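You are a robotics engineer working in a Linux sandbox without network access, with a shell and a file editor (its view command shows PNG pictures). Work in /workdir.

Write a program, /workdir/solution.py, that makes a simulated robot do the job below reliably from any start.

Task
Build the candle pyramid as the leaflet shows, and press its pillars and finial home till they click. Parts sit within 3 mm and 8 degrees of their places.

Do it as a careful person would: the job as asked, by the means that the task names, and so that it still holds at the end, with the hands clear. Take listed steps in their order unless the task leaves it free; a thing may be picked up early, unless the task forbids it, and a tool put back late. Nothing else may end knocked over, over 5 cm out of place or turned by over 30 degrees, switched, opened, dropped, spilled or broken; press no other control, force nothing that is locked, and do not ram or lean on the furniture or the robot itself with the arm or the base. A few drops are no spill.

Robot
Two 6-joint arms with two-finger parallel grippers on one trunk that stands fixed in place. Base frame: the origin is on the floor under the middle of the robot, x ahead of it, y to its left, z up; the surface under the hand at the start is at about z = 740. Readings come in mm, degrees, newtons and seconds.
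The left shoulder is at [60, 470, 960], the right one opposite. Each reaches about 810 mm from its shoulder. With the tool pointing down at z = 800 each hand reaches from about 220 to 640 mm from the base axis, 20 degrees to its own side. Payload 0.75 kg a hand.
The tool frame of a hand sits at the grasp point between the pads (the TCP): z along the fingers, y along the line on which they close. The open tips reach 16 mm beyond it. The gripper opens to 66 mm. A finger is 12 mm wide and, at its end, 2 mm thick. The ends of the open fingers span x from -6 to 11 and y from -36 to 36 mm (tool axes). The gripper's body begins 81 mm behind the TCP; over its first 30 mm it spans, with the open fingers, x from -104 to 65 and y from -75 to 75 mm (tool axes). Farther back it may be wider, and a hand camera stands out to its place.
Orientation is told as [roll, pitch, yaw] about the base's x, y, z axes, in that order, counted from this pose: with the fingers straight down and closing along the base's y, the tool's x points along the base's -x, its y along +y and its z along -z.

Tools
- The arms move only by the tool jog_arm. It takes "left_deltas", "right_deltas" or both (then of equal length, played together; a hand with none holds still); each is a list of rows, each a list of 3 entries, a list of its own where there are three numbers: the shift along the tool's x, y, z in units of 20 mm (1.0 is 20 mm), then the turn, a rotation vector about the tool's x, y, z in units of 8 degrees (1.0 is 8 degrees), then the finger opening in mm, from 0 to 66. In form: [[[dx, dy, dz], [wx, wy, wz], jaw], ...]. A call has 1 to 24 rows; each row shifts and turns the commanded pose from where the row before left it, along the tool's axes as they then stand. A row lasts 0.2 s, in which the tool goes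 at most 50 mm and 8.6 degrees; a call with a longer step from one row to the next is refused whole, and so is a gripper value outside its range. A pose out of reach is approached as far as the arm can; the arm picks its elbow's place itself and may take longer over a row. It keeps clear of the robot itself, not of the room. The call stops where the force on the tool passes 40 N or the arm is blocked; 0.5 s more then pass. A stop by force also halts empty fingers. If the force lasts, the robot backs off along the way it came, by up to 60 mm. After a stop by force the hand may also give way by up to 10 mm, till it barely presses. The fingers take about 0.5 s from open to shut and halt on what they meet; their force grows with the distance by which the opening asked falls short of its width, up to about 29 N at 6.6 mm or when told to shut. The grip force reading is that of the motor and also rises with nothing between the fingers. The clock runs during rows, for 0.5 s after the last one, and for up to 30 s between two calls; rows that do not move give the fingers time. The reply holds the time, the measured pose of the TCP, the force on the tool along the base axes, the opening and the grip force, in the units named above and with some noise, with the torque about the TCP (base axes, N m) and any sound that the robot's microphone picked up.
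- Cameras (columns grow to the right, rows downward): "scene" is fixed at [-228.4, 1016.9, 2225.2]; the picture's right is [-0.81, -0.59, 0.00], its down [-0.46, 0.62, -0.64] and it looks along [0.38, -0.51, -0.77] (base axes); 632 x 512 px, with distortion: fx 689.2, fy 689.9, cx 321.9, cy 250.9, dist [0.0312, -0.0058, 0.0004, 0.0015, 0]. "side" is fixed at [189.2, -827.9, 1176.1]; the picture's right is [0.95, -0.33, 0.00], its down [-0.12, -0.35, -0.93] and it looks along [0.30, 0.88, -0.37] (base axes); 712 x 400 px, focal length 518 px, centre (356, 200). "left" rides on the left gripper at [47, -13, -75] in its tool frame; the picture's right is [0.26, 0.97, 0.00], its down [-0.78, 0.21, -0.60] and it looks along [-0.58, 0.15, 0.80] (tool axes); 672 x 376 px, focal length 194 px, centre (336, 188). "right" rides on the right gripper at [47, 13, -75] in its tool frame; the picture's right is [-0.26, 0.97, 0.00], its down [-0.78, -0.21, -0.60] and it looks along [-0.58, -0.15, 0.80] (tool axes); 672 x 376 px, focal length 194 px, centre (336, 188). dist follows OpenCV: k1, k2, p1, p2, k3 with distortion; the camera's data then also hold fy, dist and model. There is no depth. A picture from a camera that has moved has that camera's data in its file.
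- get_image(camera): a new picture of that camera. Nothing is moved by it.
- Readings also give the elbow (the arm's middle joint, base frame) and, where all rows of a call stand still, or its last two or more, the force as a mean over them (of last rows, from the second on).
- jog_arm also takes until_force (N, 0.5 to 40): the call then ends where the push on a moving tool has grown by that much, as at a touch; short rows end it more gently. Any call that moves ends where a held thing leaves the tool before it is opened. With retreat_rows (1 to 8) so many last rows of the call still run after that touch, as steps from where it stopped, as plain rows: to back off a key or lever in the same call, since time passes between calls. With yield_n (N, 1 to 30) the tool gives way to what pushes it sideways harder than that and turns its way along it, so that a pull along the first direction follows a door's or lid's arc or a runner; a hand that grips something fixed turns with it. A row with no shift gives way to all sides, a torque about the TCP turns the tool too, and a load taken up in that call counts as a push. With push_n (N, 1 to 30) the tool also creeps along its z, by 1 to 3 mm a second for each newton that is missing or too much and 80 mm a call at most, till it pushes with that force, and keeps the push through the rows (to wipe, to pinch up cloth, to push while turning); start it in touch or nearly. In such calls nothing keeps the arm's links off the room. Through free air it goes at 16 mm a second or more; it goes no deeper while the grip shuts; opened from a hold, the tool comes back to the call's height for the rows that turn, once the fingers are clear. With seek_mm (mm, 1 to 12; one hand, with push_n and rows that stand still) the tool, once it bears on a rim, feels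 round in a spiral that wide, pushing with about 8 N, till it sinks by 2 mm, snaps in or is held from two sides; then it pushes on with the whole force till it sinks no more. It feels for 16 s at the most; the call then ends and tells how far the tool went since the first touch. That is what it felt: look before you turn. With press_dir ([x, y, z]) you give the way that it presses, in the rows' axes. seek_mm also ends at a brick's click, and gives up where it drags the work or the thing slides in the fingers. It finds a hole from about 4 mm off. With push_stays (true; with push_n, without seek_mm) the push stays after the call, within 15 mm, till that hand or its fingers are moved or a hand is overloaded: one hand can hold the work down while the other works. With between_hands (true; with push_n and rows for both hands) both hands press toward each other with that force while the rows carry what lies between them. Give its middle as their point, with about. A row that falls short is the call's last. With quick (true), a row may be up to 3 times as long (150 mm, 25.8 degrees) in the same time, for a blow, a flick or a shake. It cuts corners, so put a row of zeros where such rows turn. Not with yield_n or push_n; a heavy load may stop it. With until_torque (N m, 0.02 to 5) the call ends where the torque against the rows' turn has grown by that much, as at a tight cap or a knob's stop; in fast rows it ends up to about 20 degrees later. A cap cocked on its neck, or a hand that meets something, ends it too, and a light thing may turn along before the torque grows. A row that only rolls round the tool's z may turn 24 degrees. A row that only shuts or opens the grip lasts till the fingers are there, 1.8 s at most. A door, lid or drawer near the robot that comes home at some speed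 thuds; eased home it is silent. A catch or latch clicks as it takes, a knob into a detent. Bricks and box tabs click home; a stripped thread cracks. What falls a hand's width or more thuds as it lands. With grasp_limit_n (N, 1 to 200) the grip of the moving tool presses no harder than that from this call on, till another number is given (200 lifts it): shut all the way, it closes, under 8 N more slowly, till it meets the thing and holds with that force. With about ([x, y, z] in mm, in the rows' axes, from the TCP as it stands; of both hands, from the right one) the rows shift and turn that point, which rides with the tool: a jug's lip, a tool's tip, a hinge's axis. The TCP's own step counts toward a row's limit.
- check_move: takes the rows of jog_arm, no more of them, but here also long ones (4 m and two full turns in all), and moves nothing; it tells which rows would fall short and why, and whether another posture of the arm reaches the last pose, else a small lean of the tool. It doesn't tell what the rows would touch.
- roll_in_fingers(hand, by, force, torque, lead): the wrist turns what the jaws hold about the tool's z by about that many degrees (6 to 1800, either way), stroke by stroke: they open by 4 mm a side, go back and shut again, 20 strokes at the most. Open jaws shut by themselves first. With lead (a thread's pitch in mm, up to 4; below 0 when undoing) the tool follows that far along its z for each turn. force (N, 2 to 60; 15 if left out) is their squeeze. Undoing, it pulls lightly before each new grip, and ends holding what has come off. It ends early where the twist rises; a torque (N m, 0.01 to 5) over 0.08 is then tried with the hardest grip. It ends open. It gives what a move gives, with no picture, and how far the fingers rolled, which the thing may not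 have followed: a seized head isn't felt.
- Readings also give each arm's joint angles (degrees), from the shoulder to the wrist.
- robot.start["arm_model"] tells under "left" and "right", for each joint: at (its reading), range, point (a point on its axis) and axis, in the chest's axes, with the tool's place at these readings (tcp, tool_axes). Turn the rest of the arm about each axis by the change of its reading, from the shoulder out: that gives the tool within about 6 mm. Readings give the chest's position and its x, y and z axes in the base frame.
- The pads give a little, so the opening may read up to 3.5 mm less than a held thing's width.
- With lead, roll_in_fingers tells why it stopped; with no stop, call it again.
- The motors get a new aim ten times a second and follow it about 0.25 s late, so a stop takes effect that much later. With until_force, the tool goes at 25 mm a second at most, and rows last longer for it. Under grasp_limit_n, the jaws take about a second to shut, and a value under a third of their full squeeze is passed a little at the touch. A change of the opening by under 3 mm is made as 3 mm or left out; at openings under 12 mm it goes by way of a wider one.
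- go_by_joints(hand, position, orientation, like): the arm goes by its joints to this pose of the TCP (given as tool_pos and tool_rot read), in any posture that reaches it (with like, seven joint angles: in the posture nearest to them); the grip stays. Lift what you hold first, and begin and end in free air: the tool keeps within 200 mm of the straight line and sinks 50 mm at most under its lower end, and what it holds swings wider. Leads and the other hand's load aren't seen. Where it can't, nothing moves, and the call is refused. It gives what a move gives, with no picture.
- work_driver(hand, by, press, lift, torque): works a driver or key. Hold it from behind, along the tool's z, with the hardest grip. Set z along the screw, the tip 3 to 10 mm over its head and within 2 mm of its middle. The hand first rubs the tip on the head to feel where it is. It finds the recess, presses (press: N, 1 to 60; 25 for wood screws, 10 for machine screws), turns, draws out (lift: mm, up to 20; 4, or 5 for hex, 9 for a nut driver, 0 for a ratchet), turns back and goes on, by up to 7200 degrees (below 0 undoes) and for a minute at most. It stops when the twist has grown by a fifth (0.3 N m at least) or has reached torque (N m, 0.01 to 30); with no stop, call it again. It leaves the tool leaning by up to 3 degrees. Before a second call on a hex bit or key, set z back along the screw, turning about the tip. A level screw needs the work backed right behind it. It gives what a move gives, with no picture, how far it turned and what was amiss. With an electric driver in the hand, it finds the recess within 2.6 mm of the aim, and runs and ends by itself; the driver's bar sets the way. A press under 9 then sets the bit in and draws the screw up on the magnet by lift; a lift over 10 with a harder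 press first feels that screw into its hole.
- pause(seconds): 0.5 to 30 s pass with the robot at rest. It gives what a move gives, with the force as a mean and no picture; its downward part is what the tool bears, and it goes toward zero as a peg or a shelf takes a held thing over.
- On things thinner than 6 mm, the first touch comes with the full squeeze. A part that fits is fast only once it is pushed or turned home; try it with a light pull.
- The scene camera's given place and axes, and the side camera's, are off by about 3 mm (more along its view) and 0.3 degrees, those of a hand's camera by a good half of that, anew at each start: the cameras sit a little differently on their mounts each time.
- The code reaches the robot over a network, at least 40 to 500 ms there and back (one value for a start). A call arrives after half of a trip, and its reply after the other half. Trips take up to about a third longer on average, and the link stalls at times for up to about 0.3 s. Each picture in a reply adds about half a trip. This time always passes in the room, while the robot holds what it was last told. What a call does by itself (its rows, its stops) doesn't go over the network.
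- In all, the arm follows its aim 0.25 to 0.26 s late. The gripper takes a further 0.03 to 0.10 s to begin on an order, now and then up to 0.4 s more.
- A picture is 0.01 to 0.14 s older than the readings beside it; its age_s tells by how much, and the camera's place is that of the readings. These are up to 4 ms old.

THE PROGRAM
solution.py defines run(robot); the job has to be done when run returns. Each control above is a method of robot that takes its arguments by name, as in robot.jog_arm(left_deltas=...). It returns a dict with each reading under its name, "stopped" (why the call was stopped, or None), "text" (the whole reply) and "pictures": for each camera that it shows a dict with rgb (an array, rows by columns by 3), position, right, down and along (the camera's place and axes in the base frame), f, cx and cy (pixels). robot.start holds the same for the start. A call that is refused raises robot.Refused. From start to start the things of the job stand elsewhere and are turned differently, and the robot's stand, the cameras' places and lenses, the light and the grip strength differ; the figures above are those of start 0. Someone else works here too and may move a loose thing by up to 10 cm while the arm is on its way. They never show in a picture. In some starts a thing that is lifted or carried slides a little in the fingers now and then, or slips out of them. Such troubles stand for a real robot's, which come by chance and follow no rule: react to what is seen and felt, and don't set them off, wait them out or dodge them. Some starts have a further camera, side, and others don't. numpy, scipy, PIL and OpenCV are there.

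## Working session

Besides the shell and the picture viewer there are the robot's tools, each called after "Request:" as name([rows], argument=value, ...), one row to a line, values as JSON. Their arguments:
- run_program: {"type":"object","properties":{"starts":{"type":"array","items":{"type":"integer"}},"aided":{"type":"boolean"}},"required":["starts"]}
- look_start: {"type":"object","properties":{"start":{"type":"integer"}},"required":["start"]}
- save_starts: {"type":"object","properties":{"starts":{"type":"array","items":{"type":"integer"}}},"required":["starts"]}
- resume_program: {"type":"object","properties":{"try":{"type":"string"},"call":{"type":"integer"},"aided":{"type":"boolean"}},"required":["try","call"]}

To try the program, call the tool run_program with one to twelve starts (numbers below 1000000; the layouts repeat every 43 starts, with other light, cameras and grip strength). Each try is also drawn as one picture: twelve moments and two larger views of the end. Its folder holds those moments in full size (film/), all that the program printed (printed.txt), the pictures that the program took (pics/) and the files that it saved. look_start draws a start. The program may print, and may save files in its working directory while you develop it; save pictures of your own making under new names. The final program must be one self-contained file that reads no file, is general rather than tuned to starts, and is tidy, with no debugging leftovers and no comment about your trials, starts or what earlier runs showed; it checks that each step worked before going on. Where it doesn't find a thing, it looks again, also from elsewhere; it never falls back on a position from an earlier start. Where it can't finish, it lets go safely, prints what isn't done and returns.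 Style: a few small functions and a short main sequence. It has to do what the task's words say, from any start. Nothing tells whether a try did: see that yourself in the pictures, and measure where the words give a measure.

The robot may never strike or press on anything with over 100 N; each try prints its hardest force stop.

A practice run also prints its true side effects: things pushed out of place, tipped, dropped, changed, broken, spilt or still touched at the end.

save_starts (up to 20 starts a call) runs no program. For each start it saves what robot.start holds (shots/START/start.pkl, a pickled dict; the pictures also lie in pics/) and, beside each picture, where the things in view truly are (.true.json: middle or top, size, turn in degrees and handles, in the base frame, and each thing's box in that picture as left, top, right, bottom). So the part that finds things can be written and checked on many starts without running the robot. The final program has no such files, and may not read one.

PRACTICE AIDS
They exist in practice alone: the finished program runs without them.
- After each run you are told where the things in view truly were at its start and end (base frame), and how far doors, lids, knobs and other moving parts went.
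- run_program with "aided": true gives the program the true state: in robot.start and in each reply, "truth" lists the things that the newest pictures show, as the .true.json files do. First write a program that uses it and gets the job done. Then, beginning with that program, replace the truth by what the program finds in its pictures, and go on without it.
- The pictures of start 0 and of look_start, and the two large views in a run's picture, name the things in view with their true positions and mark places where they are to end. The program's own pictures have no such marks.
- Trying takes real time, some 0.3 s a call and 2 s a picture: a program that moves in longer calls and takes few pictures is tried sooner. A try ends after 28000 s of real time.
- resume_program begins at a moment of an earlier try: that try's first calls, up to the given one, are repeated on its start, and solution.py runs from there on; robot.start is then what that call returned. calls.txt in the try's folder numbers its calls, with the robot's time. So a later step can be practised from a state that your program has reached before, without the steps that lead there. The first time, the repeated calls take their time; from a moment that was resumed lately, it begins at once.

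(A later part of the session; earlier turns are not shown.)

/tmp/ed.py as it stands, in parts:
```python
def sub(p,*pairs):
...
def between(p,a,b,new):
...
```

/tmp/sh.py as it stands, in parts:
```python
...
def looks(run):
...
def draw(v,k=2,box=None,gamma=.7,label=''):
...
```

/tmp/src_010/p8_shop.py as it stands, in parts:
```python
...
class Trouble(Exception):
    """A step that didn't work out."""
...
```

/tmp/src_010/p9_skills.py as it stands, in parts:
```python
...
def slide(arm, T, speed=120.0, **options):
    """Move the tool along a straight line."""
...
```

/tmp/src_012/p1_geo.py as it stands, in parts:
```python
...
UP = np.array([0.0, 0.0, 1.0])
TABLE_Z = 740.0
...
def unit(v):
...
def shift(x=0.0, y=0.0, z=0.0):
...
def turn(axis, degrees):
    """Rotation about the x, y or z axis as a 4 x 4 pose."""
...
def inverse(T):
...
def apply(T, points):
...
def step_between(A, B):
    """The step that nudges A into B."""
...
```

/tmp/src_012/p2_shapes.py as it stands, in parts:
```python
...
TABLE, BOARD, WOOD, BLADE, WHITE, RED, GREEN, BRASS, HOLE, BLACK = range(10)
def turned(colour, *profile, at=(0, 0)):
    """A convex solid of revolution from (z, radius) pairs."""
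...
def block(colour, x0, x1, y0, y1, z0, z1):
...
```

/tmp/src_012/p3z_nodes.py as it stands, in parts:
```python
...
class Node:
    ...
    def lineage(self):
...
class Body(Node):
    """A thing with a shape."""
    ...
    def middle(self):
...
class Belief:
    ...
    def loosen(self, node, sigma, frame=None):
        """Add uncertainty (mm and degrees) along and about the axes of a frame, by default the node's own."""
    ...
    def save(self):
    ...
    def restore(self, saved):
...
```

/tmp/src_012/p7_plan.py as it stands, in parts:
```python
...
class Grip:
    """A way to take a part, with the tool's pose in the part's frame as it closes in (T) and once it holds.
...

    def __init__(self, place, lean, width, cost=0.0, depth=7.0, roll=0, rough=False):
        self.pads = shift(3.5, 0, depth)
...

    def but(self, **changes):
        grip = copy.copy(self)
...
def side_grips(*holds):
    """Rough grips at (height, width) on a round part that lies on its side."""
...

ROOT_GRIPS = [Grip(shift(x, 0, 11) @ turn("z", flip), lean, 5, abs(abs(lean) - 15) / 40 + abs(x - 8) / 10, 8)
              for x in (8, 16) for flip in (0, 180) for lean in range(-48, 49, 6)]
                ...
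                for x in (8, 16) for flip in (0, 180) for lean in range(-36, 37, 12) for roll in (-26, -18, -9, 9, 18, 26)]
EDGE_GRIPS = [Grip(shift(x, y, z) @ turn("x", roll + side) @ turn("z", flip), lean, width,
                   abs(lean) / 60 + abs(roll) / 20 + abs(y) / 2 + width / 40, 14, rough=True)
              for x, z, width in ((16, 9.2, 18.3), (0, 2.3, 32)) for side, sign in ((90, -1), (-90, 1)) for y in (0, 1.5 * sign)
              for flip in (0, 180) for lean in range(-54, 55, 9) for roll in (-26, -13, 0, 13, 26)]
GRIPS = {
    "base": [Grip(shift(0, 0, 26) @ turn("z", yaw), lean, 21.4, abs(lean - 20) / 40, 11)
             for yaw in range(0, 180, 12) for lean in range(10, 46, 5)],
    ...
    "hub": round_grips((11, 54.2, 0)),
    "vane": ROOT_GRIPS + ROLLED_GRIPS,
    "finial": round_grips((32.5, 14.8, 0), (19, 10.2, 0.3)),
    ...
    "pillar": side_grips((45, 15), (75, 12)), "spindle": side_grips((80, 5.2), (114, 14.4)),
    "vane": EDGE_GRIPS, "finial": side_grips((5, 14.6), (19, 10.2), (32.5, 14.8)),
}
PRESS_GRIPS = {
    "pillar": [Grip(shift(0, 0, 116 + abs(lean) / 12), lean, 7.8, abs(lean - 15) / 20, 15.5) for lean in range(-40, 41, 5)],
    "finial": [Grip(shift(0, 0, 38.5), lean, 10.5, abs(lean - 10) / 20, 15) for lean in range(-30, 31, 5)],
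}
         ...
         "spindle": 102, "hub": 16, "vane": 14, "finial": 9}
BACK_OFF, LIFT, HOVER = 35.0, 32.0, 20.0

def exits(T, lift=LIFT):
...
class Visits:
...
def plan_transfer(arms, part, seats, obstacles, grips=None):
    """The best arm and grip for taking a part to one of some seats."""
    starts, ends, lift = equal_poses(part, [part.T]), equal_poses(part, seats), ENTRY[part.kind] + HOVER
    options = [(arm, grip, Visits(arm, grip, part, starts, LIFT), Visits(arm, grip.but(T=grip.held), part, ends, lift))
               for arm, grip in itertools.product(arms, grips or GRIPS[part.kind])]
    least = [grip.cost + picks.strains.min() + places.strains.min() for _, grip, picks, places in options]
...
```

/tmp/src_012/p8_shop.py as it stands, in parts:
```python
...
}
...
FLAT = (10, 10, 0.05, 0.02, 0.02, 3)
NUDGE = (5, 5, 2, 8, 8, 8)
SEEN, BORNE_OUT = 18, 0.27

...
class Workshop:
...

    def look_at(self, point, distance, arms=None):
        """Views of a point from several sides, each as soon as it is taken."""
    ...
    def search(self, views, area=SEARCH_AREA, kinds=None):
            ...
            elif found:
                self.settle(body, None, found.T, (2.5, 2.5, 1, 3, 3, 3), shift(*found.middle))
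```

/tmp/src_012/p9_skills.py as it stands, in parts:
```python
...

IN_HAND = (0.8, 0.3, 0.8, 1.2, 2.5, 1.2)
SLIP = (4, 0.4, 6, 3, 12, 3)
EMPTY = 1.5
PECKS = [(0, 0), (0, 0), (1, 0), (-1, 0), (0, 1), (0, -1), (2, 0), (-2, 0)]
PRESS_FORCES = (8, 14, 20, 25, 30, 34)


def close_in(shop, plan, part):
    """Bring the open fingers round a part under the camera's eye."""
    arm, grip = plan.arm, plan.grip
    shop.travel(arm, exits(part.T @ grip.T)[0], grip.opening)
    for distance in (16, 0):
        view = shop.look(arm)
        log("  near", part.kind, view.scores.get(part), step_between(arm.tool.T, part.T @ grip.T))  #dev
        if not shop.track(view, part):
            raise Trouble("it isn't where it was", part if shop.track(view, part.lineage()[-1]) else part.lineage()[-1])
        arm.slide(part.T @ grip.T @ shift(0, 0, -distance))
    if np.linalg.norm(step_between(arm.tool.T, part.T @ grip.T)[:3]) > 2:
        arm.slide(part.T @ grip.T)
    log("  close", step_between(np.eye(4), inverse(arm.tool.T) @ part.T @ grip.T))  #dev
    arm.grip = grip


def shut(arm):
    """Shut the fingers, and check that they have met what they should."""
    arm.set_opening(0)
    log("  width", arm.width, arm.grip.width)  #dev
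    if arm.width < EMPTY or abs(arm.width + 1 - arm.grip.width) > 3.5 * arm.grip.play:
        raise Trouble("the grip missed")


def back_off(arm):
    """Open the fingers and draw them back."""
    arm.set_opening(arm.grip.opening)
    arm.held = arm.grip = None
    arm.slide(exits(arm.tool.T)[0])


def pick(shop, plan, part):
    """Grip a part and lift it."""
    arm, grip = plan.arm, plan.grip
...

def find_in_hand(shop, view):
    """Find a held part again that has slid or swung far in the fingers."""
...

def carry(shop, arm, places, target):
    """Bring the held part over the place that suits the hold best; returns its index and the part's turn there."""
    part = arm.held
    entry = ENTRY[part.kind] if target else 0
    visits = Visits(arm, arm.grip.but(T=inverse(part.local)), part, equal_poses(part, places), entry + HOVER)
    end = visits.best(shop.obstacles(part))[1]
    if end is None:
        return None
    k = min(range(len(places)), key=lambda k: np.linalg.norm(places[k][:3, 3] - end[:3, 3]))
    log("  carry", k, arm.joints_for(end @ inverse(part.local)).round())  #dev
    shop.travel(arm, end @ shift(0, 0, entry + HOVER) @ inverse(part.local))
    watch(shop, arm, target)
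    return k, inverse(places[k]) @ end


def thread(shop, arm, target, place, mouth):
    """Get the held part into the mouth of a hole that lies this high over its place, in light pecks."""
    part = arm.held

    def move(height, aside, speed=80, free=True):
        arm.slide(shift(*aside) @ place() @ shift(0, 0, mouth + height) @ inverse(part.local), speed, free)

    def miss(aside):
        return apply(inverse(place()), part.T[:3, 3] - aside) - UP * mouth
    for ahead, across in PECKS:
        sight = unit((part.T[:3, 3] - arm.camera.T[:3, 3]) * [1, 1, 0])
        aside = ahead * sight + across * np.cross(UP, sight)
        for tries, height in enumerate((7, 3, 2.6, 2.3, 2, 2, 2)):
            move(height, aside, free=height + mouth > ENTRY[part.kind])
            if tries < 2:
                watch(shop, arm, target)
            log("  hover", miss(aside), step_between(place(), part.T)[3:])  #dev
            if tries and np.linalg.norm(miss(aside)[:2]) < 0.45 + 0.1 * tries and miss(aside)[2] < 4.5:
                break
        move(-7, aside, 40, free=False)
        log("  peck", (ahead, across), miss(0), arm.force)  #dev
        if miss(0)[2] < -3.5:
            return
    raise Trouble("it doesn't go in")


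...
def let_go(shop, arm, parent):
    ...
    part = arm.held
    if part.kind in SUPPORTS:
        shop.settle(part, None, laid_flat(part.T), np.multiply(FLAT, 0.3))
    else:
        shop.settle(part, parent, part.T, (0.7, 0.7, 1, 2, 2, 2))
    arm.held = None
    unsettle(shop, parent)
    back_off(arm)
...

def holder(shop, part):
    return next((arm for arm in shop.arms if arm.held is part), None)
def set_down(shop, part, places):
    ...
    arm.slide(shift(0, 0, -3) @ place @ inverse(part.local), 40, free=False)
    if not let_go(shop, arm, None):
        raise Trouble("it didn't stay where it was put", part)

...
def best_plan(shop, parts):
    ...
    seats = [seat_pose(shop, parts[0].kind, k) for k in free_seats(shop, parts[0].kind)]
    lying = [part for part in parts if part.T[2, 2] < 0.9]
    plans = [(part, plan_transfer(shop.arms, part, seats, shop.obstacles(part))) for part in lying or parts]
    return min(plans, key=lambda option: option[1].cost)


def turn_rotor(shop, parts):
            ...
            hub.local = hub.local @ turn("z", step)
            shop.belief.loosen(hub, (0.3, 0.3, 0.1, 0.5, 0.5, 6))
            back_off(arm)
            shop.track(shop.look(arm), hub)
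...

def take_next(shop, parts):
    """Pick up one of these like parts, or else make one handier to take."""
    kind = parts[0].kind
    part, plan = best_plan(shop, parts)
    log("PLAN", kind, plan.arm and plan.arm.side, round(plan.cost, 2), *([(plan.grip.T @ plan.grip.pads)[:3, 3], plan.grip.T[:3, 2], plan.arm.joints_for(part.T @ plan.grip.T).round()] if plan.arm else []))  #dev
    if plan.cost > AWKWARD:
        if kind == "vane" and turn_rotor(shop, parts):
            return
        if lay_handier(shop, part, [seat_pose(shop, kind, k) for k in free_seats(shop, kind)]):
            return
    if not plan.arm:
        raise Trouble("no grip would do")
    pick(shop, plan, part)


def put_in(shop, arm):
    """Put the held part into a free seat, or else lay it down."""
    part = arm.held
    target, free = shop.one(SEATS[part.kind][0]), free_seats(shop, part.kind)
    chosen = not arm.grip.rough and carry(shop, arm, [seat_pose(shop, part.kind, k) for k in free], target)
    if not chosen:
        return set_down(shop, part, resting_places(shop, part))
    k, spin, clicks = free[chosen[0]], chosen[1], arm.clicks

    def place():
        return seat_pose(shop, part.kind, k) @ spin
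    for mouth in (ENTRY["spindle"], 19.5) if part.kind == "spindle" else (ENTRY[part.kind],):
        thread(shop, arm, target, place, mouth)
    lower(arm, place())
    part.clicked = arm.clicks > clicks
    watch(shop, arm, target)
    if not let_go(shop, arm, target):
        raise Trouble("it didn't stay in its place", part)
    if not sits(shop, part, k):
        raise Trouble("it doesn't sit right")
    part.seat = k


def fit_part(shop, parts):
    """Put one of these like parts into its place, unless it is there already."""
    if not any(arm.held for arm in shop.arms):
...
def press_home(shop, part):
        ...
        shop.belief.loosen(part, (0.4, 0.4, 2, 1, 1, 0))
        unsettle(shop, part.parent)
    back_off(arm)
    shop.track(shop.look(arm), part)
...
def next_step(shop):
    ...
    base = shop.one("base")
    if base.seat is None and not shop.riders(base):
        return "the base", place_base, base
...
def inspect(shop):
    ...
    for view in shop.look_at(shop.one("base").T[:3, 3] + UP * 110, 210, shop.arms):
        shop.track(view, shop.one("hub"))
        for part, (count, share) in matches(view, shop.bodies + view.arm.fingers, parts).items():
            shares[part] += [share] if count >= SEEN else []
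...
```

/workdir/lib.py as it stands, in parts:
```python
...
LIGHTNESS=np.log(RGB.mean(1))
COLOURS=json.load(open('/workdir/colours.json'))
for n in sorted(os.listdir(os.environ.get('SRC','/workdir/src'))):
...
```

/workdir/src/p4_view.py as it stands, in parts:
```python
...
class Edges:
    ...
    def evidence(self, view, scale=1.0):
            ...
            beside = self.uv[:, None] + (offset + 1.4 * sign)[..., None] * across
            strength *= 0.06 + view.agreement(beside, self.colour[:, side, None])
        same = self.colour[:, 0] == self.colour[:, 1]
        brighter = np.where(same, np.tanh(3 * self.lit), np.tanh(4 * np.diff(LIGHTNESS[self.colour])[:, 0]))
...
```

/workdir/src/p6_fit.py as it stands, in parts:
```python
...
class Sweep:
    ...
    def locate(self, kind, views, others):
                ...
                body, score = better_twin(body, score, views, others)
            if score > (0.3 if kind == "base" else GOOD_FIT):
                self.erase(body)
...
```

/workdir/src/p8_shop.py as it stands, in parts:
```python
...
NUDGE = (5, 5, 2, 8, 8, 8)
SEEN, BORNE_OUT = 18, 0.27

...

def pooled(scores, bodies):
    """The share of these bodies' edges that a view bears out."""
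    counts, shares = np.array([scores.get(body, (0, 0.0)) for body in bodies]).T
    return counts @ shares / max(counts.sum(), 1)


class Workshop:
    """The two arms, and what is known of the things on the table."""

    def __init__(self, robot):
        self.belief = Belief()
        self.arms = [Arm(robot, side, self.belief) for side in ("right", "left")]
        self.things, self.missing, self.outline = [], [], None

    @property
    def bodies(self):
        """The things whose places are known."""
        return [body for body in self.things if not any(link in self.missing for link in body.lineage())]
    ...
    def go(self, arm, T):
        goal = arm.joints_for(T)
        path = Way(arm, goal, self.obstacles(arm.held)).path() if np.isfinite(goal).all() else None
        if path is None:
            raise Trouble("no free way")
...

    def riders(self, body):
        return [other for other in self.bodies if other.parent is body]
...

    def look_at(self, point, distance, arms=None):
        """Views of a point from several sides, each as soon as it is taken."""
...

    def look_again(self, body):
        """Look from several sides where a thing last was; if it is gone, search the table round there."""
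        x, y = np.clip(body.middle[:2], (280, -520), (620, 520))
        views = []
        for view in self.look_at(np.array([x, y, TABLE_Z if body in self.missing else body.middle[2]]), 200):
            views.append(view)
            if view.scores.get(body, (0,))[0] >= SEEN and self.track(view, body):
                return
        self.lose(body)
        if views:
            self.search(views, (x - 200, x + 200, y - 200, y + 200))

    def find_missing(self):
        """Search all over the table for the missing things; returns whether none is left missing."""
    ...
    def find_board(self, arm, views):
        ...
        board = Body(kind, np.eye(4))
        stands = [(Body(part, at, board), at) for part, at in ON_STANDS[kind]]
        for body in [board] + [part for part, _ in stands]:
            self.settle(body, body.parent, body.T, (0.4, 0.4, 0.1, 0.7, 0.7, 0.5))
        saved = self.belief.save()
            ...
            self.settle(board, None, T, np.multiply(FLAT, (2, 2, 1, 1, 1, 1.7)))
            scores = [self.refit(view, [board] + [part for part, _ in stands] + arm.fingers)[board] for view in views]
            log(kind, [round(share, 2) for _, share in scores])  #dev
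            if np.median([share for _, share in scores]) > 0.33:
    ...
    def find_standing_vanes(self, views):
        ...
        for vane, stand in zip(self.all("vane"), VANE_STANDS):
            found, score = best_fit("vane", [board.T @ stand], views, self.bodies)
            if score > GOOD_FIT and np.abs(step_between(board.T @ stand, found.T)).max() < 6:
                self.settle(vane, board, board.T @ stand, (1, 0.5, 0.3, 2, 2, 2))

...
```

```bash
cd /tmp && export OMP_NUM_THREADS=1 OPENBLAS_NUM_THREADS=1; cp /workdir/colours.json /workdir/colours_012.json; python3 - <<'E'
from t35 import *
S,rgb,c,kind,K=data();f=colour_features(rgb[(c==BRASS)&(kind==K.index('spindle'))]);f=f[(f[:,2]<-.8)]
mu=np.median(f,0);C=np.cov(f.T)*.6+np.diag([.006,.0003,.0005]);print(len(f),mu,np.sqrt(np.diag(C)))
J=json.load(open('/workdir/colours_012.json'));i=[k for k,x in enumerate(J) if x[0]==BRASS][0]
J.insert(i,[BRASS,np.round(mu,2).tolist(),np.round(np.linalg.cholesky(np.linalg.inv(C)),1).tolist()]);json.dump(J,open('/workdir/colours.json','w'));print(J[i])
E
cat > e3.py <<'E'
from ed import *
sub('p4_view.py',('''            strength *= 0.06 + view.agreement(beside, self.colour[:, side, None])
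''','''            colour = self.colour[:, side, None]
            strength *= 0.06 + np.maximum(view.agreement(beside, colour), 0.5 * (colour == HOLE))
'''))
sub('p6_fit.py',('if score > (0.3 if kind == "base" else GOOD_FIT):','if score > (0.3 if kind in SUPPORTS else GOOD_FIT):'))
between('p7_plan.py','    def __init__(self, place, lean, width','    def but(','''    def __init__(self, place, lean, width, cost=0.0, depth=7.0, roll=0, rough=False, spare=14):
        self.pads = shift(3.5, 0, depth)
        self.T, self.held = (place @ turn("x", angle) @ turn("y", 180 - lean) @ inverse(self.pads) for angle in (roll, 0))
        self.width, self.cost, self.rough = width, cost, rough
        self.play = 3 if rough else 1 + abs(roll) / 14
        self.opening = min(round(width + spare), 66)

''')
between('p7_plan.py','ROOT_GRIPS = [','EDGE_GRIPS = [','''ROOT_GRIPS = [Grip(shift(x, 0, 11) @ turn("z", flip), lean, 5, cost + abs(lean - 26) / 25 + x / 20, 8, spare=10)
              for x in (7, 11) for flip, cost, leans in ((180, 0, range(14, 39, 4)), (0, 1.5, range(-6, 43, 6))) for lean in leans]
ROLLED_GRIPS = [Grip(shift(x, 0, 12) @ turn("z", flip), lean, 5, abs(lean - 24) / 40 + 0.5 + abs(roll) / 30, 10, roll,
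                     rough=flip == 0 or lean < 12)
                for x in (8, 13) for flip in (0, 180) for lean in range(-36, 37, 12) for roll in (-26, -18, -9, 9, 18, 26)]
''')
sub('p7_plan.py',('"vane": ROOT_GRIPS + ROLLED_GRIPS,','"vane": ROOT_GRIPS + [grip for grip in ROLLED_GRIPS if not grip.rough],'),
('"vane": EDGE_GRIPS, "finial": side_grips(','"vane": EDGE_GRIPS + [grip for grip in ROLLED_GRIPS if grip.rough],\n    "finial": side_grips('),
('Grip(shift(0, 0, 116 + abs(lean) / 12), lean, 7.8,','Grip(shift(0, 0, 117.5 + abs(lean) / 12), lean, 7.8,'),
('[Grip(shift(0, 0, 38.5), lean, 10.5, abs(lean - 10) / 20, 15) for lean in range(-30, 31, 5)]','[Grip(shift(0, 0, 41), lean, 7, abs(lean - 10) / 20, 15.5) for lean in range(-25, 26, 5)]'),
('''               for arm, grip in itertools.product(arms, grips or GRIPS[part.kind])]''','''               for arm, grip in itertools.product(arms, grips or GRIPS[part.kind]) if grip.play == 1 or not part.parent]'''),
('"""The best arm and grip for taking a part to one of some seats."""','"""The best arm and grip for taking a part to one of some seats. A part in a stand must be gripped squarely."""'),
)
between('p8_shop.py','def pooled(','class Workshop','''def pooled(scores, bodies):
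    """How many edge points of these bodies a view should show, and the share that it bears out."""
    counts, shares = np.array([scores.get(body, (0, 0.0)) for body in bodies]).T
    return counts.sum(), counts @ shares / max(counts.sum(), 1)


@contextlib.contextmanager
def turned_by(body, angle):
    before = body.local
    body.local = before @ turn("z", angle)
    try:
        yield
    finally:
        body.local = before


''')
sub('p8_shop.py',('''        path = Way(arm, goal, self.obstacles(arm.held)).path() if np.isfinite(goal).all() else None
''','''        path = Way(arm, goal, self.obstacles(arm.held)).path()
'''),('SEEN, BORNE_OUT = 18, 0.27','SEEN, BORNE_OUT, WELL_BORNE_OUT = 18, 0.27, 0.42'))
between('p8_shop.py','    def riders(','    def look_at(','''    def family(self, body):
        """A body and all that it carries."""
        return [other for other in self.bodies if body in other.lineage()] or [body]

    def confirm(self, view, body, sigma, frame=None):
        """Whether a view doesn't speak against a body, if need be after letting it have moved within these spreads."""
        count, share = pooled(view.scores, self.family(body))
        if count < SEEN or share > WELL_BORNE_OUT:
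            return True
        return self.try_moved(view, body, np.eye(4), sigma, frame) or share > BORNE_OUT

    def try_moved(self, view, body, change, sigma, frame=None):
        """Take a body to have moved by about this change, if the view then fits clearly better."""
        family = self.family(body)
        saved, before = self.belief.save(), pooled(view.scores, family)[1]
        body.local = body.local @ change
        self.belief.loosen(body, sigma, frame)
        scores = self.fit(view, family)
        count, share = pooled(scores, family)
        log("moved?", body.kind, count, round(before, 2), "->", round(share, 2), "YES" * int(share > max(before + 0.04, 0.31) + 4 / (count + 1)), step_between(saved[1][self.belief.nodes.index(body)]["local"], body.local))  #dev
        if share > max(before + 0.04, 0.31) + 4 / (count + 1):
            view.scores.update(scores)
            return True
        self.belief.restore(saved)
        view.T = view.arm.camera.T
        return False

    def follow_spin(self, view, body):
        """Find out whether the turntable or the hub has spun."""
        family, bodies = self.family(body), self.bodies + view.arm.fingers

        def shown(yaw):
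            with turned_by(body, yaw):
                return pooled(matches(view, bodies, family, 2.0), family)[1]
        count, share = pooled(view.scores, family)
        if count >= SEEN and share < 0.55:
            most = PERIODS[body.kind] // 2 if len(family) == 1 else 180 if share < BORNE_OUT else 60
            yaw = max(range(-most, most + 1, 5), key=shown)
            if yaw:
                self.try_moved(view, body, turn("z", yaw), (0.3, 0.3, 0.1, 0.5, 0.5, 3))

    def track(self, view, body):
        """Whether a view bears out a body, after allowing for it and what carries it to have shifted or turned."""
        root = body.lineage()[-1]
        steady = root.kind not in SUPPORTS or self.confirm(view, root, np.multiply(FLAT, 0.7))
        for link in body.lineage():
            if link.kind in ("turntable", "hub"):
                self.follow_spin(view, link)
        if body.kind in SUPPORTS or pooled(view.scores, self.family(body))[0] < SEEN:
            return steady
        return self.confirm(view, body, np.multiply(NUDGE, 0.5 if body.parent else 1), shift(*body.middle))

''')
between('p8_shop.py','    def look_again(','    def find_missing(','''    def look_again(self, body):
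        """Look from several sides where a thing last was; if it is gone, search the table round there."""
        x, y = np.clip(body.middle[:2], (280, -520), (620, 520))
        root, views = body.lineage()[-1], []
        for view in self.look_at(np.array([x, y, TABLE_Z if body in self.missing else body.middle[2]]), 200):
            views.append(view)
            if view.scores.get(body, (0,))[0] >= SEEN and self.track(view, body):
                return
        if views:
            self.lose(body if any(pooled(view.scores, self.family(root))[1] > 0.2 for view in views) else root)
            self.search(views, (x - 200, x + 200, y - 200, y + 200))

''')
sub('p8_shop.py',('''            scores = [self.refit(view, [board] + [part for part, _ in stands] + arm.fingers)[board] for view in views]
''','''            scores = [pooled(self.refit(view, self.family(board) + arm.fingers), self.family(board)) for view in views]
'''),('''        stands = [(Body(part, at, board), at) for part, at in ON_STANDS[kind]]
        for body in [board] + [part for part, _ in stands]:
''','''        for body in [board] + [Body(part, at, board) for part, at in ON_STANDS[kind]]:
'''),
('if score > GOOD_FIT and np.abs(step_between(board.T @ stand, found.T)).max() < 6:','if score > 0.35 and np.abs(step_between(board.T @ stand, found.T)).max() < 6:'),
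('''            found, score = best_fit("vane", [board.T @ stand], views, self.bodies)
''','''            found, score = best_fit("vane", [board.T @ stand], views, self.bodies)
            log("stand", round(score, 2), np.abs(step_between(board.T @ stand, found.T)).max().round())  #dev
'''))
E
python3 e3.py; cat > t38.py <<'E'
from t28 import *
import lib
for s in eval(sys.argv[1]):
    L=[];lib.G['log']=lambda *a:L.append(a)
    try: shop=shop_of(s,RUNS[s])
    except Trouble as e: print(s,e,L);continue
    print(s,[b.kind for b in shop.missing] or '','boards',[np.median(a[1]).round(2) for a in L if 'board' in a[0]],'stands',' '.join('%.2f/%d'%a[1:] for a in L if a[0]=='stand'),'twin',' '.join('%s%.2f'%(a[1][0],a[4]) for a in L if a[0]=='  twin'),flush=True)
    for a in shop.arms:a.robot=None
    pickle.dump(shop,open(f'/tmp/shop{s}.pkl','wb'))
E
(timeout 570 python3 t38.py "range(1,22)" > o1 & timeout 570 python3 t38.py "range(22,43)" >o2; wait); cat o1 o2
```

```text
4365 [ 3.8   0.51 -1.23] [0.32 0.31 0.2 ]
[7, [3.799999952316284, 0.5099999904632568, -1.2300000190734863], [[3.7, 0.0, 0.0], [2.1, 3.3, 0.0], [-1.2, -0.9, 5.0]]]
1  boards [0.64, 0.64] stands 0.00/6 0.76/2 0.78/2 0.78/1 0.77/2 0.67/2 twin v-1.29 f-0.33
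2  boards [0.56, 0.68] stands 0.80/2 0.82/2 0.78/2 0.75/2 0.77/2 0.00/11 twin v-0.94 f-0.29
3  boards [0.46, 0.64] stands 0.00/12 0.00/25 0.82/1 0.81/2 0.76/2 0.79/2 twin v-0.40 v0.00 v-0.76 f-1.08
4  boards [0.55, 0.62] stands 0.00/11 0.78/2 0.79/2 0.81/2 0.00/7 0.84/2 twin v-1.23 v-1.39 f-0.24
5  boards [0.56, 0.62] stands 0.00/13 0.78/2 0.79/2 0.73/2 0.76/2 0.76/2 twin v-1.50 f-0.91
6  boards [0.59, 0.64] stands 0.00/11 0.75/2 0.76/2 0.74/3 0.76/3 0.00/8 twin v-1.11 v0.52 f-1.31
7  boards [0.57, 0.68] stands 0.19/26 0.82/2 0.81/1 0.81/2 0.81/1 0.81/2 twin v-1.36 f-0.74
8  boards [0.56, 0.66] stands 0.75/1 0.75/2 0.77/2 0.78/2 0.78/2 0.78/2 twin f-0.59
9  boards [0.47, 0.64] stands 0.76/2 0.78/2 0.77/2 0.74/3 0.18/18 0.00/8 twin v-1.31 v-1.44 f-0.02
10  boards [0.57, 0.62] stands 0.00/9 0.81/2 0.78/1 0.76/2 0.78/2 0.00/15 twin v-1.01 v-1.23 f-0.58
11  boards [0.54, 0.65] stands 0.00/8 0.00/4 0.79/2 0.77/2 0.78/2 0.78/2 twin v-1.60 v-1.57 f-0.16
12  boards [0.57, 0.6] stands 0.00/6 0.75/2 0.76/2 0.76/3 0.72/3 0.00/15 twin v-1.22 v-1.50 f-0.45
13  boards [0.55, 0.63] stands 0.78/2 0.78/2 0.80/2 0.78/2 0.78/2 0.78/2 twin f-0.51
14  boards [0.55, 0.6] stands 0.75/2 0.74/2 0.76/3 0.75/3 0.75/3 0.74/2 twin f-0.29
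15  boards [0.56, 0.61] stands 0.00/7 0.75/3 0.76/2 0.76/3 0.76/3 0.75/3 twin v-1.56 f-0.48
16  boards [0.45, 0.55] stands 0.77/2 0.77/3 0.76/3 0.76/3 0.75/3 0.75/2 twin f-0.89
17  boards [0.62, 0.66] stands 0.72/1 0.78/1 0.76/2 0.76/3 0.78/2 0.79/2 twin f-0.26
18  boards [0.5, 0.66] stands 0.00/8 0.75/1 0.75/2 0.76/3 0.76/3 0.00/12 twin v-0.98 v-0.56 f-0.13
19  boards [0.62, 0.62] stands 0.75/2 0.78/1 0.00/9 0.79/3 0.75/3 0.77/3 twin v-1.25 f-0.17
20  boards [0.61, 0.54] stands 0.75/2 0.75/3 0.75/3 0.73/3 0.75/3 0.72/3 twin f-0.21
21  boards [0.56, 0.62] stands 0.76/2 0.78/2 0.79/2 0.82/2 0.00/5 0.79/2 twin v-1.21 f-1.23
22  boards [0.57, 0.62] stands 0.80/2 0.77/2 0.76/2 0.22/21 0.00/20 0.78/2 twin v-1.42 v-1.31 f-0.29
23  boards [0.55, 0.67] stands 0.78/2 0.78/2 0.80/2 0.79/2 0.79/2 0.78/2 twin f-0.55
24  boards [0.58, 0.58] stands 0.68/2 0.71/2 0.75/2 0.74/3 0.72/3 0.00/5 twin v-1.47 f-0.20
25  boards [0.56, 0.6] stands 0.76/2 0.78/2 0.77/3 0.72/4 0.76/2 0.00/28 twin v-1.26 f-1.24
26  boards [0.51, 0.62] stands 0.00/12 0.78/2 0.79/2 0.78/2 0.79/2 0.78/2 twin v-1.10 f-1.35
27  boards [0.57, 0.68] stands 0.77/1 0.78/2 0.76/2 0.77/2 0.81/2 0.00/18 twin v-1.33 f-0.52
28  boards [0.49, 0.63] stands 0.78/2 0.80/2 0.80/2 0.76/2 0.00/11 0.78/2 twin v-1.20 f-0.52
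29  boards [0.54, 0.52] stands 0.00/6 0.75/2 0.75/2 0.72/3 0.72/4 0.75/2 twin v-1.37 f-0.34
30  boards [0.59, 0.6] stands 0.77/2 0.76/2 0.78/3 0.71/4 0.73/3 0.71/3 twin f-0.13
31  boards [0.58, 0.63] stands 0.80/2 0.79/2 0.82/2 0.78/2 0.76/2 0.77/2 twin f-0.57
32  boards [0.56, 0.62] stands 0.00/9 0.78/1 0.80/1 0.80/2 0.79/2 0.81/2 twin v-1.15 f-0.48
33  boards [0.53, 0.66] stands 0.77/1 0.79/2 0.79/2 0.79/2 0.79/2 0.00/10 twin v-1.29 f-0.18
34  boards [0.6, 0.68] stands 0.75/2 0.75/2 0.77/2 0.77/2 0.78/2 0.79/2 twin f-0.61
35  boards [0.6, 0.64] stands 0.00/5 0.00/7 0.00/6 0.81/1 0.80/2 0.00/11 twin v-1.33 v-0.67 v-0.80 v-0.74 f-0.72
36  boards [0.6, 0.5] stands 0.73/2 0.72/3 0.72/4 0.73/4 0.72/4 0.68/3 twin f-0.33
37  boards [0.43, 0.57] stands 0.76/2 0.76/3 0.75/3 0.73/3 0.76/4 0.00/7 twin v-1.39 f-0.75
38  boards [0.56, 0.64] stands 0.74/1 0.74/2 0.74/2 0.76/3 0.75/2 0.78/2 twin f-0.37
39  boards [0.52, 0.62] stands 0.00/12 0.79/2 0.80/2 0.80/2 0.79/2 0.79/2 twin v-1.55 f-1.42
40  boards [0.57, 0.68] stands 0.72/2 0.73/1 0.75/1 0.77/2 0.00/11 0.00/13 twin v0.91 v-1.51 f-1.46
41  boards [0.58, 0.52] stands 0.76/3 0.76/2 0.73/3 0.73/4 0.71/3 0.72/3 twin f0.02
42  boards [0.52, 0.64] stands 0.76/2 0.77/2 0.77/2 0.78/2 0.76/2 0.78/2 twin f-0.48
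```

```bash
cd /tmp && export OMP_NUM_THREADS=1 OPENBLAS_NUM_THREADS=1; cat > t39.py <<'E'
from sh import *
out=[]
for s in (3,6,10,12,15,19,26,29):
    L=looks(f'012_start{s}');o=[]
    for c,v in L.items():
        for i,b in enumerate(v.bodies):
            if b.kind=='finial' and v.sc[i] and v.sc[i][0]>50: o.append((v.sc[i][0],s,c,i,round(v.sc[i][1],2)))
    out+=sorted(o)[-2:]
print(out)
ims=[]
for _,s,c,i,_ in sorted(out)[::-1][:9]:
    v=looks(f'012_start{s}')[c];u,w=v.size-1-v.project(v.bodies[i].middle);u=np.clip(u,60,612);w=np.clip(w,50,326)
    ims.append(draw(v,4,(w-50,w+50,u-60,u+60),label=f'{s} {c}'))
cv2.imwrite('/workdir/v/a.png',grid(ims,3))
E
python3 t39.py
```

```text
[(100, 3, 36, 12, 0.58), (116, 3, 41, 12, 0.56), (69, 6, 112, 11, 0.39), (99, 6, 45, 11, 0.38), (64, 10, 102, 11, 0.2), (116, 10, 124, 11, 0.17), (58, 12, 29, 12, 0.58), (63, 12, 48, 12, 0.37), (70, 15, 239, 12, 0.43), (71, 15, 274, 12, 0.46), (75, 19, 29, 12, 0.57), (75, 19, 131, 12, 0.52), (75, 26, 259, 12, 0.52), (76, 26, 249, 12, 0.5), (53, 29, 160, 12, 0.51), (91, 29, 235, 12, 0.22)]
```

View /workdir/v/a.png

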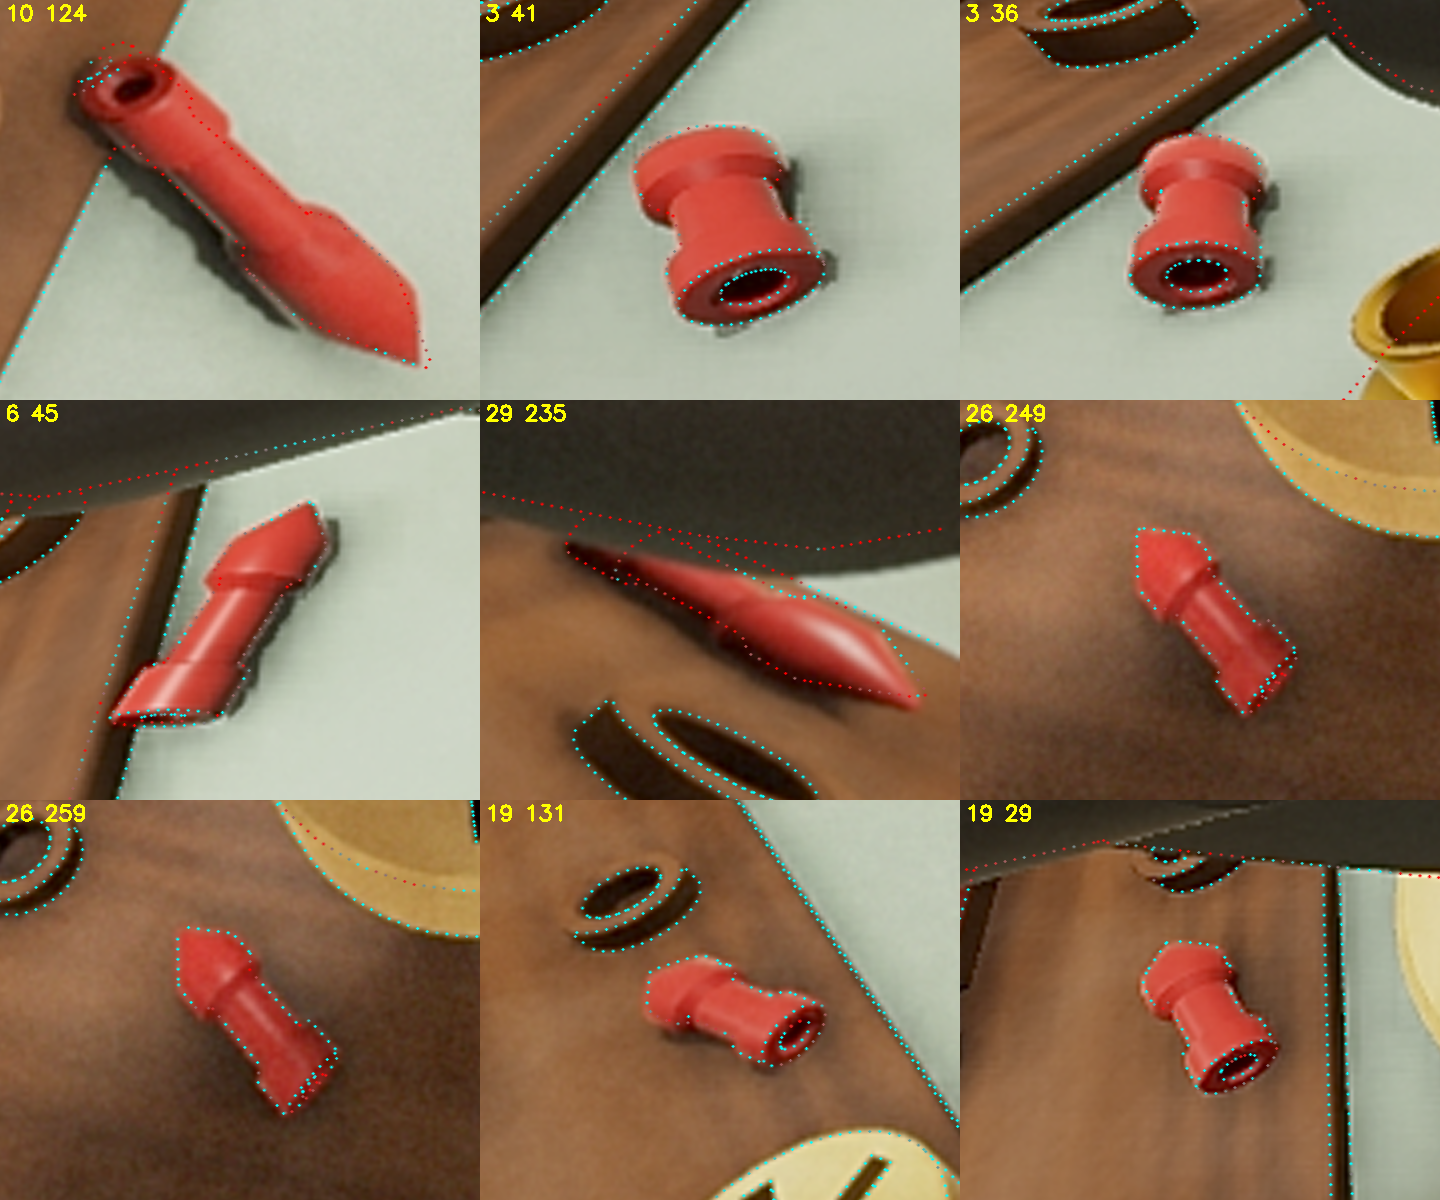

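```bash
cd /tmp && export OMP_NUM_THREADS=1 OPENBLAS_NUM_THREADS=1; cat > e4.py <<'E'
from ed import *
sub('p8_shop.py',('if score > 0.35 and np.abs(step_between(board.T @ stand, found.T)).max() < 6:','if score > GOOD_FIT and np.abs(step_between(board.T @ stand, found.T)).max() < 8:'),
('log("stand", round(score, 2), np.abs(step_between(board.T @ stand, found.T)).max().round())','log("stand", round(score, 2), step_between(np.eye(4), inverse(board.T @ stand) @ found.T))'))
between('p9_skills.py','IN_HAND =','def find_in_hand(','''IN_HAND = (0.8, 0.3, 0.8, 1.2, 2.5, 1.2)
SLIP = (4, 0.4, 6, 3, 12, 3)
PLAY = {"base": (1.2, 1.2, 0, 0, 0, 0.8), "turntable": (0.2, 0.2, 0.1, 0.5, 0.5, 7), "pillar": (0, 0, 0, 0.3, 0.3, 0),
        "yoke": (0.6, 0.6, 0.1, 0.3, 0.3, 0.3), "hub": (0.3, 0.3, 0.1, 1, 1, 7)}
EMPTY = 1.5
PECKS = [(0, 0), (0, 0), (1, 0), (-1, 0), (0, 1), (0, -1), (2, 0), (-2, 0)]
PRESS_FORCES = (8, 14, 20, 25, 30, 34)


def close_in(shop, plan, part):
    """Bring the open fingers round a part under the camera's eye."""
    arm, grip = plan.arm, plan.grip
    shop.travel(arm, exits(part.T @ grip.T)[0], grip.opening)
    for distance in (16, 0):
        view = shop.look(arm)
        log("  near", part.kind, view.scores.get(part), step_between(arm.tool.T, part.T @ grip.T))  #dev
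        if distance and shop.turn_round(view, part):
            raise Trouble("it lies the other way round")
        if not shop.track(view, part):
            raise Trouble("it isn't where it was", part)
        arm.grip = grip
        arm.slide(part.T @ grip.T @ shift(0, 0, -distance))
    for allowed in (1.6, 2.2):
        if np.linalg.norm(apply(inverse(arm.tool.T), (part.T @ grip.T)[:3, 3]) * (0.8, 1.2, 0.7)) > allowed:
            arm.slide(part.T @ grip.T)
    log("  close", step_between(np.eye(4), inverse(arm.tool.T) @ part.T @ grip.T))  #dev


def back_off(arm):
    """Open the fingers and draw them back."""
    arm.set_opening(arm.grip.opening)
    arm.held = arm.grip = None
    arm.slide(exits(arm.tool.T)[0])


def pick(shop, plan, part):
    """Grip a part and lift it."""
    arm, grip, stand, rest = plan.arm, plan.grip, part.parent, part.local
    close_in(shop, plan, part)
    arm.set_opening(0)
    log("  width", arm.width, arm.grip.width)  #dev
    if arm.width < EMPTY or abs(arm.width + 1 - grip.width) > 3.5 * grip.play:
        raise Trouble("the grip missed")
    start, pads = arm.tool.T, arm.tool.T @ grip.pads
    aside = (inverse(pads) @ part.T @ grip.T @ grip.pads)[1, 3]
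    lift = max(LIFT, ENTRY[part.kind] + 10) if shop.one("base") in part.lineage()[1:] else LIFT
    T = shift(*-aside * pads[:3, 1]) @ part.T @ grip.T @ inverse(grip.held)
    shop.settle(part, arm.tool, T, np.multiply(IN_HAND, grip.play), pads)
    arm.held, part.seat = part, None
    arm.slide(shift(0, 0, lift) @ start, 90, free=False)
    view = watch(shop, arm)
    if stand and not shop.track(view, stand) and pooled(view.scores, shop.family(stand))[1] < 0.12:
        arm.slide(start, 40, free=False)
        shop.settle(part, stand, stand.T @ rest, np.multiply(NUDGE, 0.3))
        arm.held = None
        raise Trouble("its stand came along", part)


def watch(shop, arm, target=None):
    """Look at the held part and at what it is going onto; follow it if it has slid in the fingers."""
    part, pads = arm.held, arm.tool.T @ arm.grip.pads
    shop.belief.loosen(part, np.multiply(IN_HAND, 0.2), pads)
    before = part.local  #dev
    view = shop.look(arm)
    if arm.width < EMPTY:
        raise Trouble("it slipped out of the fingers")
    if not shop.confirm(view, part, SLIP, pads) and not find_in_hand(shop, view):
        arm.grip = arm.grip.but(rough=True)
        if target:
            raise Trouble("it has shifted in the fingers")
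    log("  held", view.scores.get(part), step_between(before @ shift(*part.shape.middle), part.local @ shift(*part.shape.middle)), arm.width, view.scores.get(target))  #dev
    if target and not shop.track(view, target):
        raise Trouble(f"the {target.kind} isn't where it was", target)
    return view


''')
between('p9_skills.py','def carry(','def holder(','''def carry(shop, arm, places, target):
    """Bring the held part over the place that suits the hold best; returns its index and the part's turn there."""
    part = arm.held
    height = ENTRY[part.kind] + HOVER if target else LIFT
    visits = Visits(arm, arm.grip.but(T=inverse(part.local)), part, equal_poses(part, places), height)
    end = visits.best(shop.obstacles(part))[1]
    if end is None:
        return None
    k = min(range(len(places)), key=lambda k: np.linalg.norm(places[k][:3, 3] - end[:3, 3]))
    log("  carry", k, arm.joints_for(end @ inverse(part.local)).round())  #dev
    shop.travel(arm, end @ shift(0, 0, height) @ inverse(part.local))
    watch(shop, arm, target)
    return k, inverse(places[k]) @ end


def thread(shop, arm, target, place, mouth, last):
    """Get the held part into the mouth of a hole that lies this high over its place, in light pecks.

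    A peck goes down in stages, each with the lag that shows a block. Through the last mouth it goes to the bottom.
    """
    part, felt = arm.held, 0.0
    stages = [(4, 2.6), (8.5, 3.5)] if mouth > 12 else [(4, 2.6)]
    stages += [(mouth + 2.5, 8 if part.kind in PRESS_GRIPS else 6)] * last

    def move(aim, speed=80, free=False):
        """Move the part's foot to this offset from the mouth; returns by how much it misses that."""
        goal = shift(*aim) @ place() @ shift(0, 0, mouth)
        arm.slide(goal @ inverse(part.local), speed, free)
        log("  at", aim, step_between(goal, part.T), arm.force)  #dev
        return part.T[:3, 3] - goal[:3, 3]
    for ahead, across in PECKS:
        sight = unit((part.T[:3, 3] - arm.camera.T[:3, 3]) * [1, 1, 0])
        aim = (ahead - 0.5 * felt) * sight + across * np.cross(UP, sight) + felt * UP
        for tries, height in enumerate((7, 3.5, 3, 2.6, 2.6, 2.6)):
            miss = move(aim + UP * height, free=height + mouth > ENTRY[part.kind])
            if tries < 2:
                watch(shop, arm, target)
                miss = (part.T - place() @ shift(0, 0, mouth))[:3, 3] - aim
            if tries and np.linalg.norm(miss[:2]) < 0.45 + 0.1 * tries:
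                break
        if all(move(aim - UP * depth, 40)[2] < lag for depth, lag in stages):
            return
        felt = float(np.clip((part.T - place())[2, 3] - mouth - 0.3, 0, 3.5))
        log("  BLOCKED", part.kind, (ahead, across), round((part.T - place())[2, 3] - mouth, 1))  #dev
        unsettle(shop)
    raise Trouble("it doesn't go in")


def let_go(shop, arm):
    """Leave the held part where it is taken to be; returns whether it is then seen there."""
    part, arm.held = arm.held, None
    back_off(arm)
    view = shop.look(arm)
    seen = shop.track(view, part)
    log("  left", view.scores.get(part), seen)  #dev
    return seen


def unsettle(shop):
    """Allow for the pyramid having been moved a little by a touch."""
    for body in shop.family(shop.one("base")):
        shop.belief.loosen(body, PLAY.get(body.kind, np.zeros(6)))


''')
sub('p9_skills.py',('''    if not let_go(shop, arm, None):
''','''    if part.kind in SUPPORTS:
        shop.settle(part, None, laid_flat(part.T), np.multiply(FLAT, 0.3))
    else:
        shop.settle(part, None, part.T, (1, 1, 1, 3, 3, 3), shift(*part.middle))
    if not let_go(shop, arm):
'''),
('''            shop.belief.loosen(hub, (0.3, 0.3, 0.1, 0.5, 0.5, 6))
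''','''            unsettle(shop)
'''),
('''@contextlib.contextmanager
def turned_by(body, angle):
    before = body.local
    body.local = before @ turn("z", angle)
    try:
        yield
    finally:
        body.local = before


''',''),
('''    lying = [part for part in parts if part.T[2, 2] < 0.9]
    plans = [(part, plan_transfer(shop.arms, part, seats, shop.obstacles(part))) for part in lying or parts]
''','''    plans = [(part, plan_transfer(shop.arms, part, seats, shop.obstacles(part))) for part in parts]
'''),
('if base.seat is None and not shop.riders(base):','if base.seat is None and len(shop.family(base)) == 1:'),
('''        shop.track(view, shop.one("hub"))
        for part''','''        for kind in ("turntable", "hub"):
            shop.track(view, shop.one(kind))
        for part'''),
)
between('p9_skills.py','def take_next(','def fit_part(','''def take_next(shop, parts):
    """Pick up one of these like parts, or else make one handier to take; returns whether there was a way."""
    kind = parts[0].kind
    part, plan = best_plan(shop, parts)
    log("PLAN", kind, plan.arm and plan.arm.side, round(plan.cost, 2), *([(plan.grip.T @ plan.grip.pads)[:3, 3], plan.grip.T[:3, 2], plan.arm.joints_for(part.T @ plan.grip.T).round()] if plan.arm else []))  #dev
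    if plan.cost > AWKWARD:
        seats = [seat_pose(shop, kind, k) for k in free_seats(shop, kind)]
        if (kind == "vane" and turn_rotor(shop, parts)) or any(lay_handier(shop, other, seats) for other in parts):
            return True
    if plan.arm:
        pick(shop, plan, part)
    return plan.arm is not None


def put_in(shop, arm):
    """Put the held part into a free seat, or else lay it down."""
    part, entry = arm.held, ENTRY[arm.held.kind]
    target, free = shop.one(SEATS[part.kind][0]), free_seats(shop, part.kind)
    chosen = not arm.grip.rough and carry(shop, arm, [seat_pose(shop, part.kind, k) for k in free], target)
    if not chosen:
        return set_down(shop, part, resting_places(shop, part))
    k, spin, clicks = free[chosen[0]], chosen[1], arm.clicks

    def place():
        return seat_pose(shop, part.kind, k) @ spin
    try:
        if part.kind == "spindle":
            thread(shop, arm, shop.one("yoke"), place, entry, last=False)
        thread(shop, arm, target, place, 19.5 if part.kind == "spindle" else entry, last=True)
    except Trouble as trouble:
        arm.grip = arm.grip.but(rough=arm.grip.rough or not trouble.suspect)
        raise
    part.clicked = arm.clicks > clicks
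    proud = 1.5 * (part.kind in PRESS_GRIPS and not part.clicked)
    lean = 0.4 if part.kind in ("spindle", "yoke") else 1.5
    shop.settle(part, shop.one("yoke") if part.kind == "spindle" else target, place() @ shift(0, 0, proud),
                (0.4, 0.4, 1 + proud / 2, lean, lean, lean), place() @ shift(0, 0, entry))
    unsettle(shop)
    if not let_go(shop, arm):
        raise Trouble("it didn't stay in its place", part)
    if not sits(shop, part, k):
        raise Trouble("it doesn't sit right")
    part.seat = k


''')
sub('p9_skills.py',('''        take_next(shop, parts)
''','''        lying = [part for part in parts if part.T[2, 2] < 0.9]
        if not any(take_next(shop, some) for some in (lying, [part for part in parts if part not in lying]) if some):
            raise Trouble("no grip would do")
'''),
('''    shut(arm)
    try:
''','''    arm.set_opening(0 if part.kind == "pillar" else 5)
    log("  width", arm.width)  #dev
    if arm.width < EMPTY:
        raise Trouble("the grip missed")
    try:
'''),
('''        unsettle(shop, part.parent)
''','''        unsettle(shop)
'''))
sub('p8_shop.py',('''    def look_at(self''','''    def turn_round(self, view, body):
        """Whether a view shows a loose thing to lie the other way round; if so, it is taken to lie that way."""
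        if body.parent or body.kind not in TWINS:
            return False
        others, same = [other for other in self.bodies if other is not body], Body(body.kind, body.T)
        view.arm.place(view)
        found = better_twin(*best_fit(body.kind, [body.T], [view], others), [view], others, 0.25)[0]
        if alike(body.kind, found.T, body.T):
            return False
        self.settle(body, None, found.T, (2.5, 2.5, 1, 3, 3, 3), shift(*found.middle))
        return True

    def look_at(self'''))
sub('p8_shop.py',('''        others, same = [other for other in self.bodies if other is not body], Body(body.kind, body.T)
        view.arm.place(view)
        found = better_twin(*best_fit(body.kind, [body.T], [view], others), [view], others, 0.25)[0]
        if alike(body.kind, found.T, body.T):
            return False
        self.settle(body, None, found.T, (2.5, 2.5, 1, 3, 3, 3), shift(*found.middle))
        return True
''','''        others, views = [other for other in self.bodies if other is not body], self.placed([view])
        same, score = best_fit(body.kind, [body.T], views, others)
        found, score = better_twin(same, score, views, others, 0.25)
        if found is same or score < GOOD_FIT:
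            return False
        self.settle(body, None, found.T, ROUGHLY, shift(*found.middle))
        return True
'''),('self.settle(body, None, found.T, (2.5, 2.5, 1, 3, 3, 3), shift(*found.middle))','self.settle(body, None, found.T, ROUGHLY, shift(*found.middle))'),
('NUDGE = (5, 5, 2, 8, 8, 8)\n','ROUGHLY = (2.5, 2.5, 1, 3, 3, 3)\nNUDGE = (5, 5, 2, 8, 8, 8)\n'))
sub('p7_plan.py',('BACK_OFF, LIFT, HOVER = 35.0, 32.0, 20.0','BACK_OFF, LIFT, HOVER = 35.0, 34.0, 20.0'))
E
python3 e4.py; cat > t40.py <<'E'
from t28 import *
import lib
A=[]
for s in (8,13,14,17,23,30,31,34,38):
    L=[];lib.G['log']=lambda *a:L.append(a);shop=shop_of(s,RUNS[s]);A.append([a[2] for a in L if a[0]=='stand'])
print(np.mean(A,0),np.std(A,0).mean(0))
E
python3 t40.py
```

```text
[[ 0.02 -0.14 -1.27 -1.08  1.42  0.14]
 [-0.08 -0.15 -1.2  -1.09  1.52  0.16]
 [-0.24 -0.2  -1.55 -1.83  1.26  0.18]
 [-0.31 -0.26 -1.67 -1.95  1.32  0.24]
 [-0.3  -0.19 -2.12 -2.03  1.03  0.14]
 [-0.29  0.13 -2.22 -0.94  1.12 -0.19]] [0.16 0.2  0.41 0.7  0.3  0.14]
```

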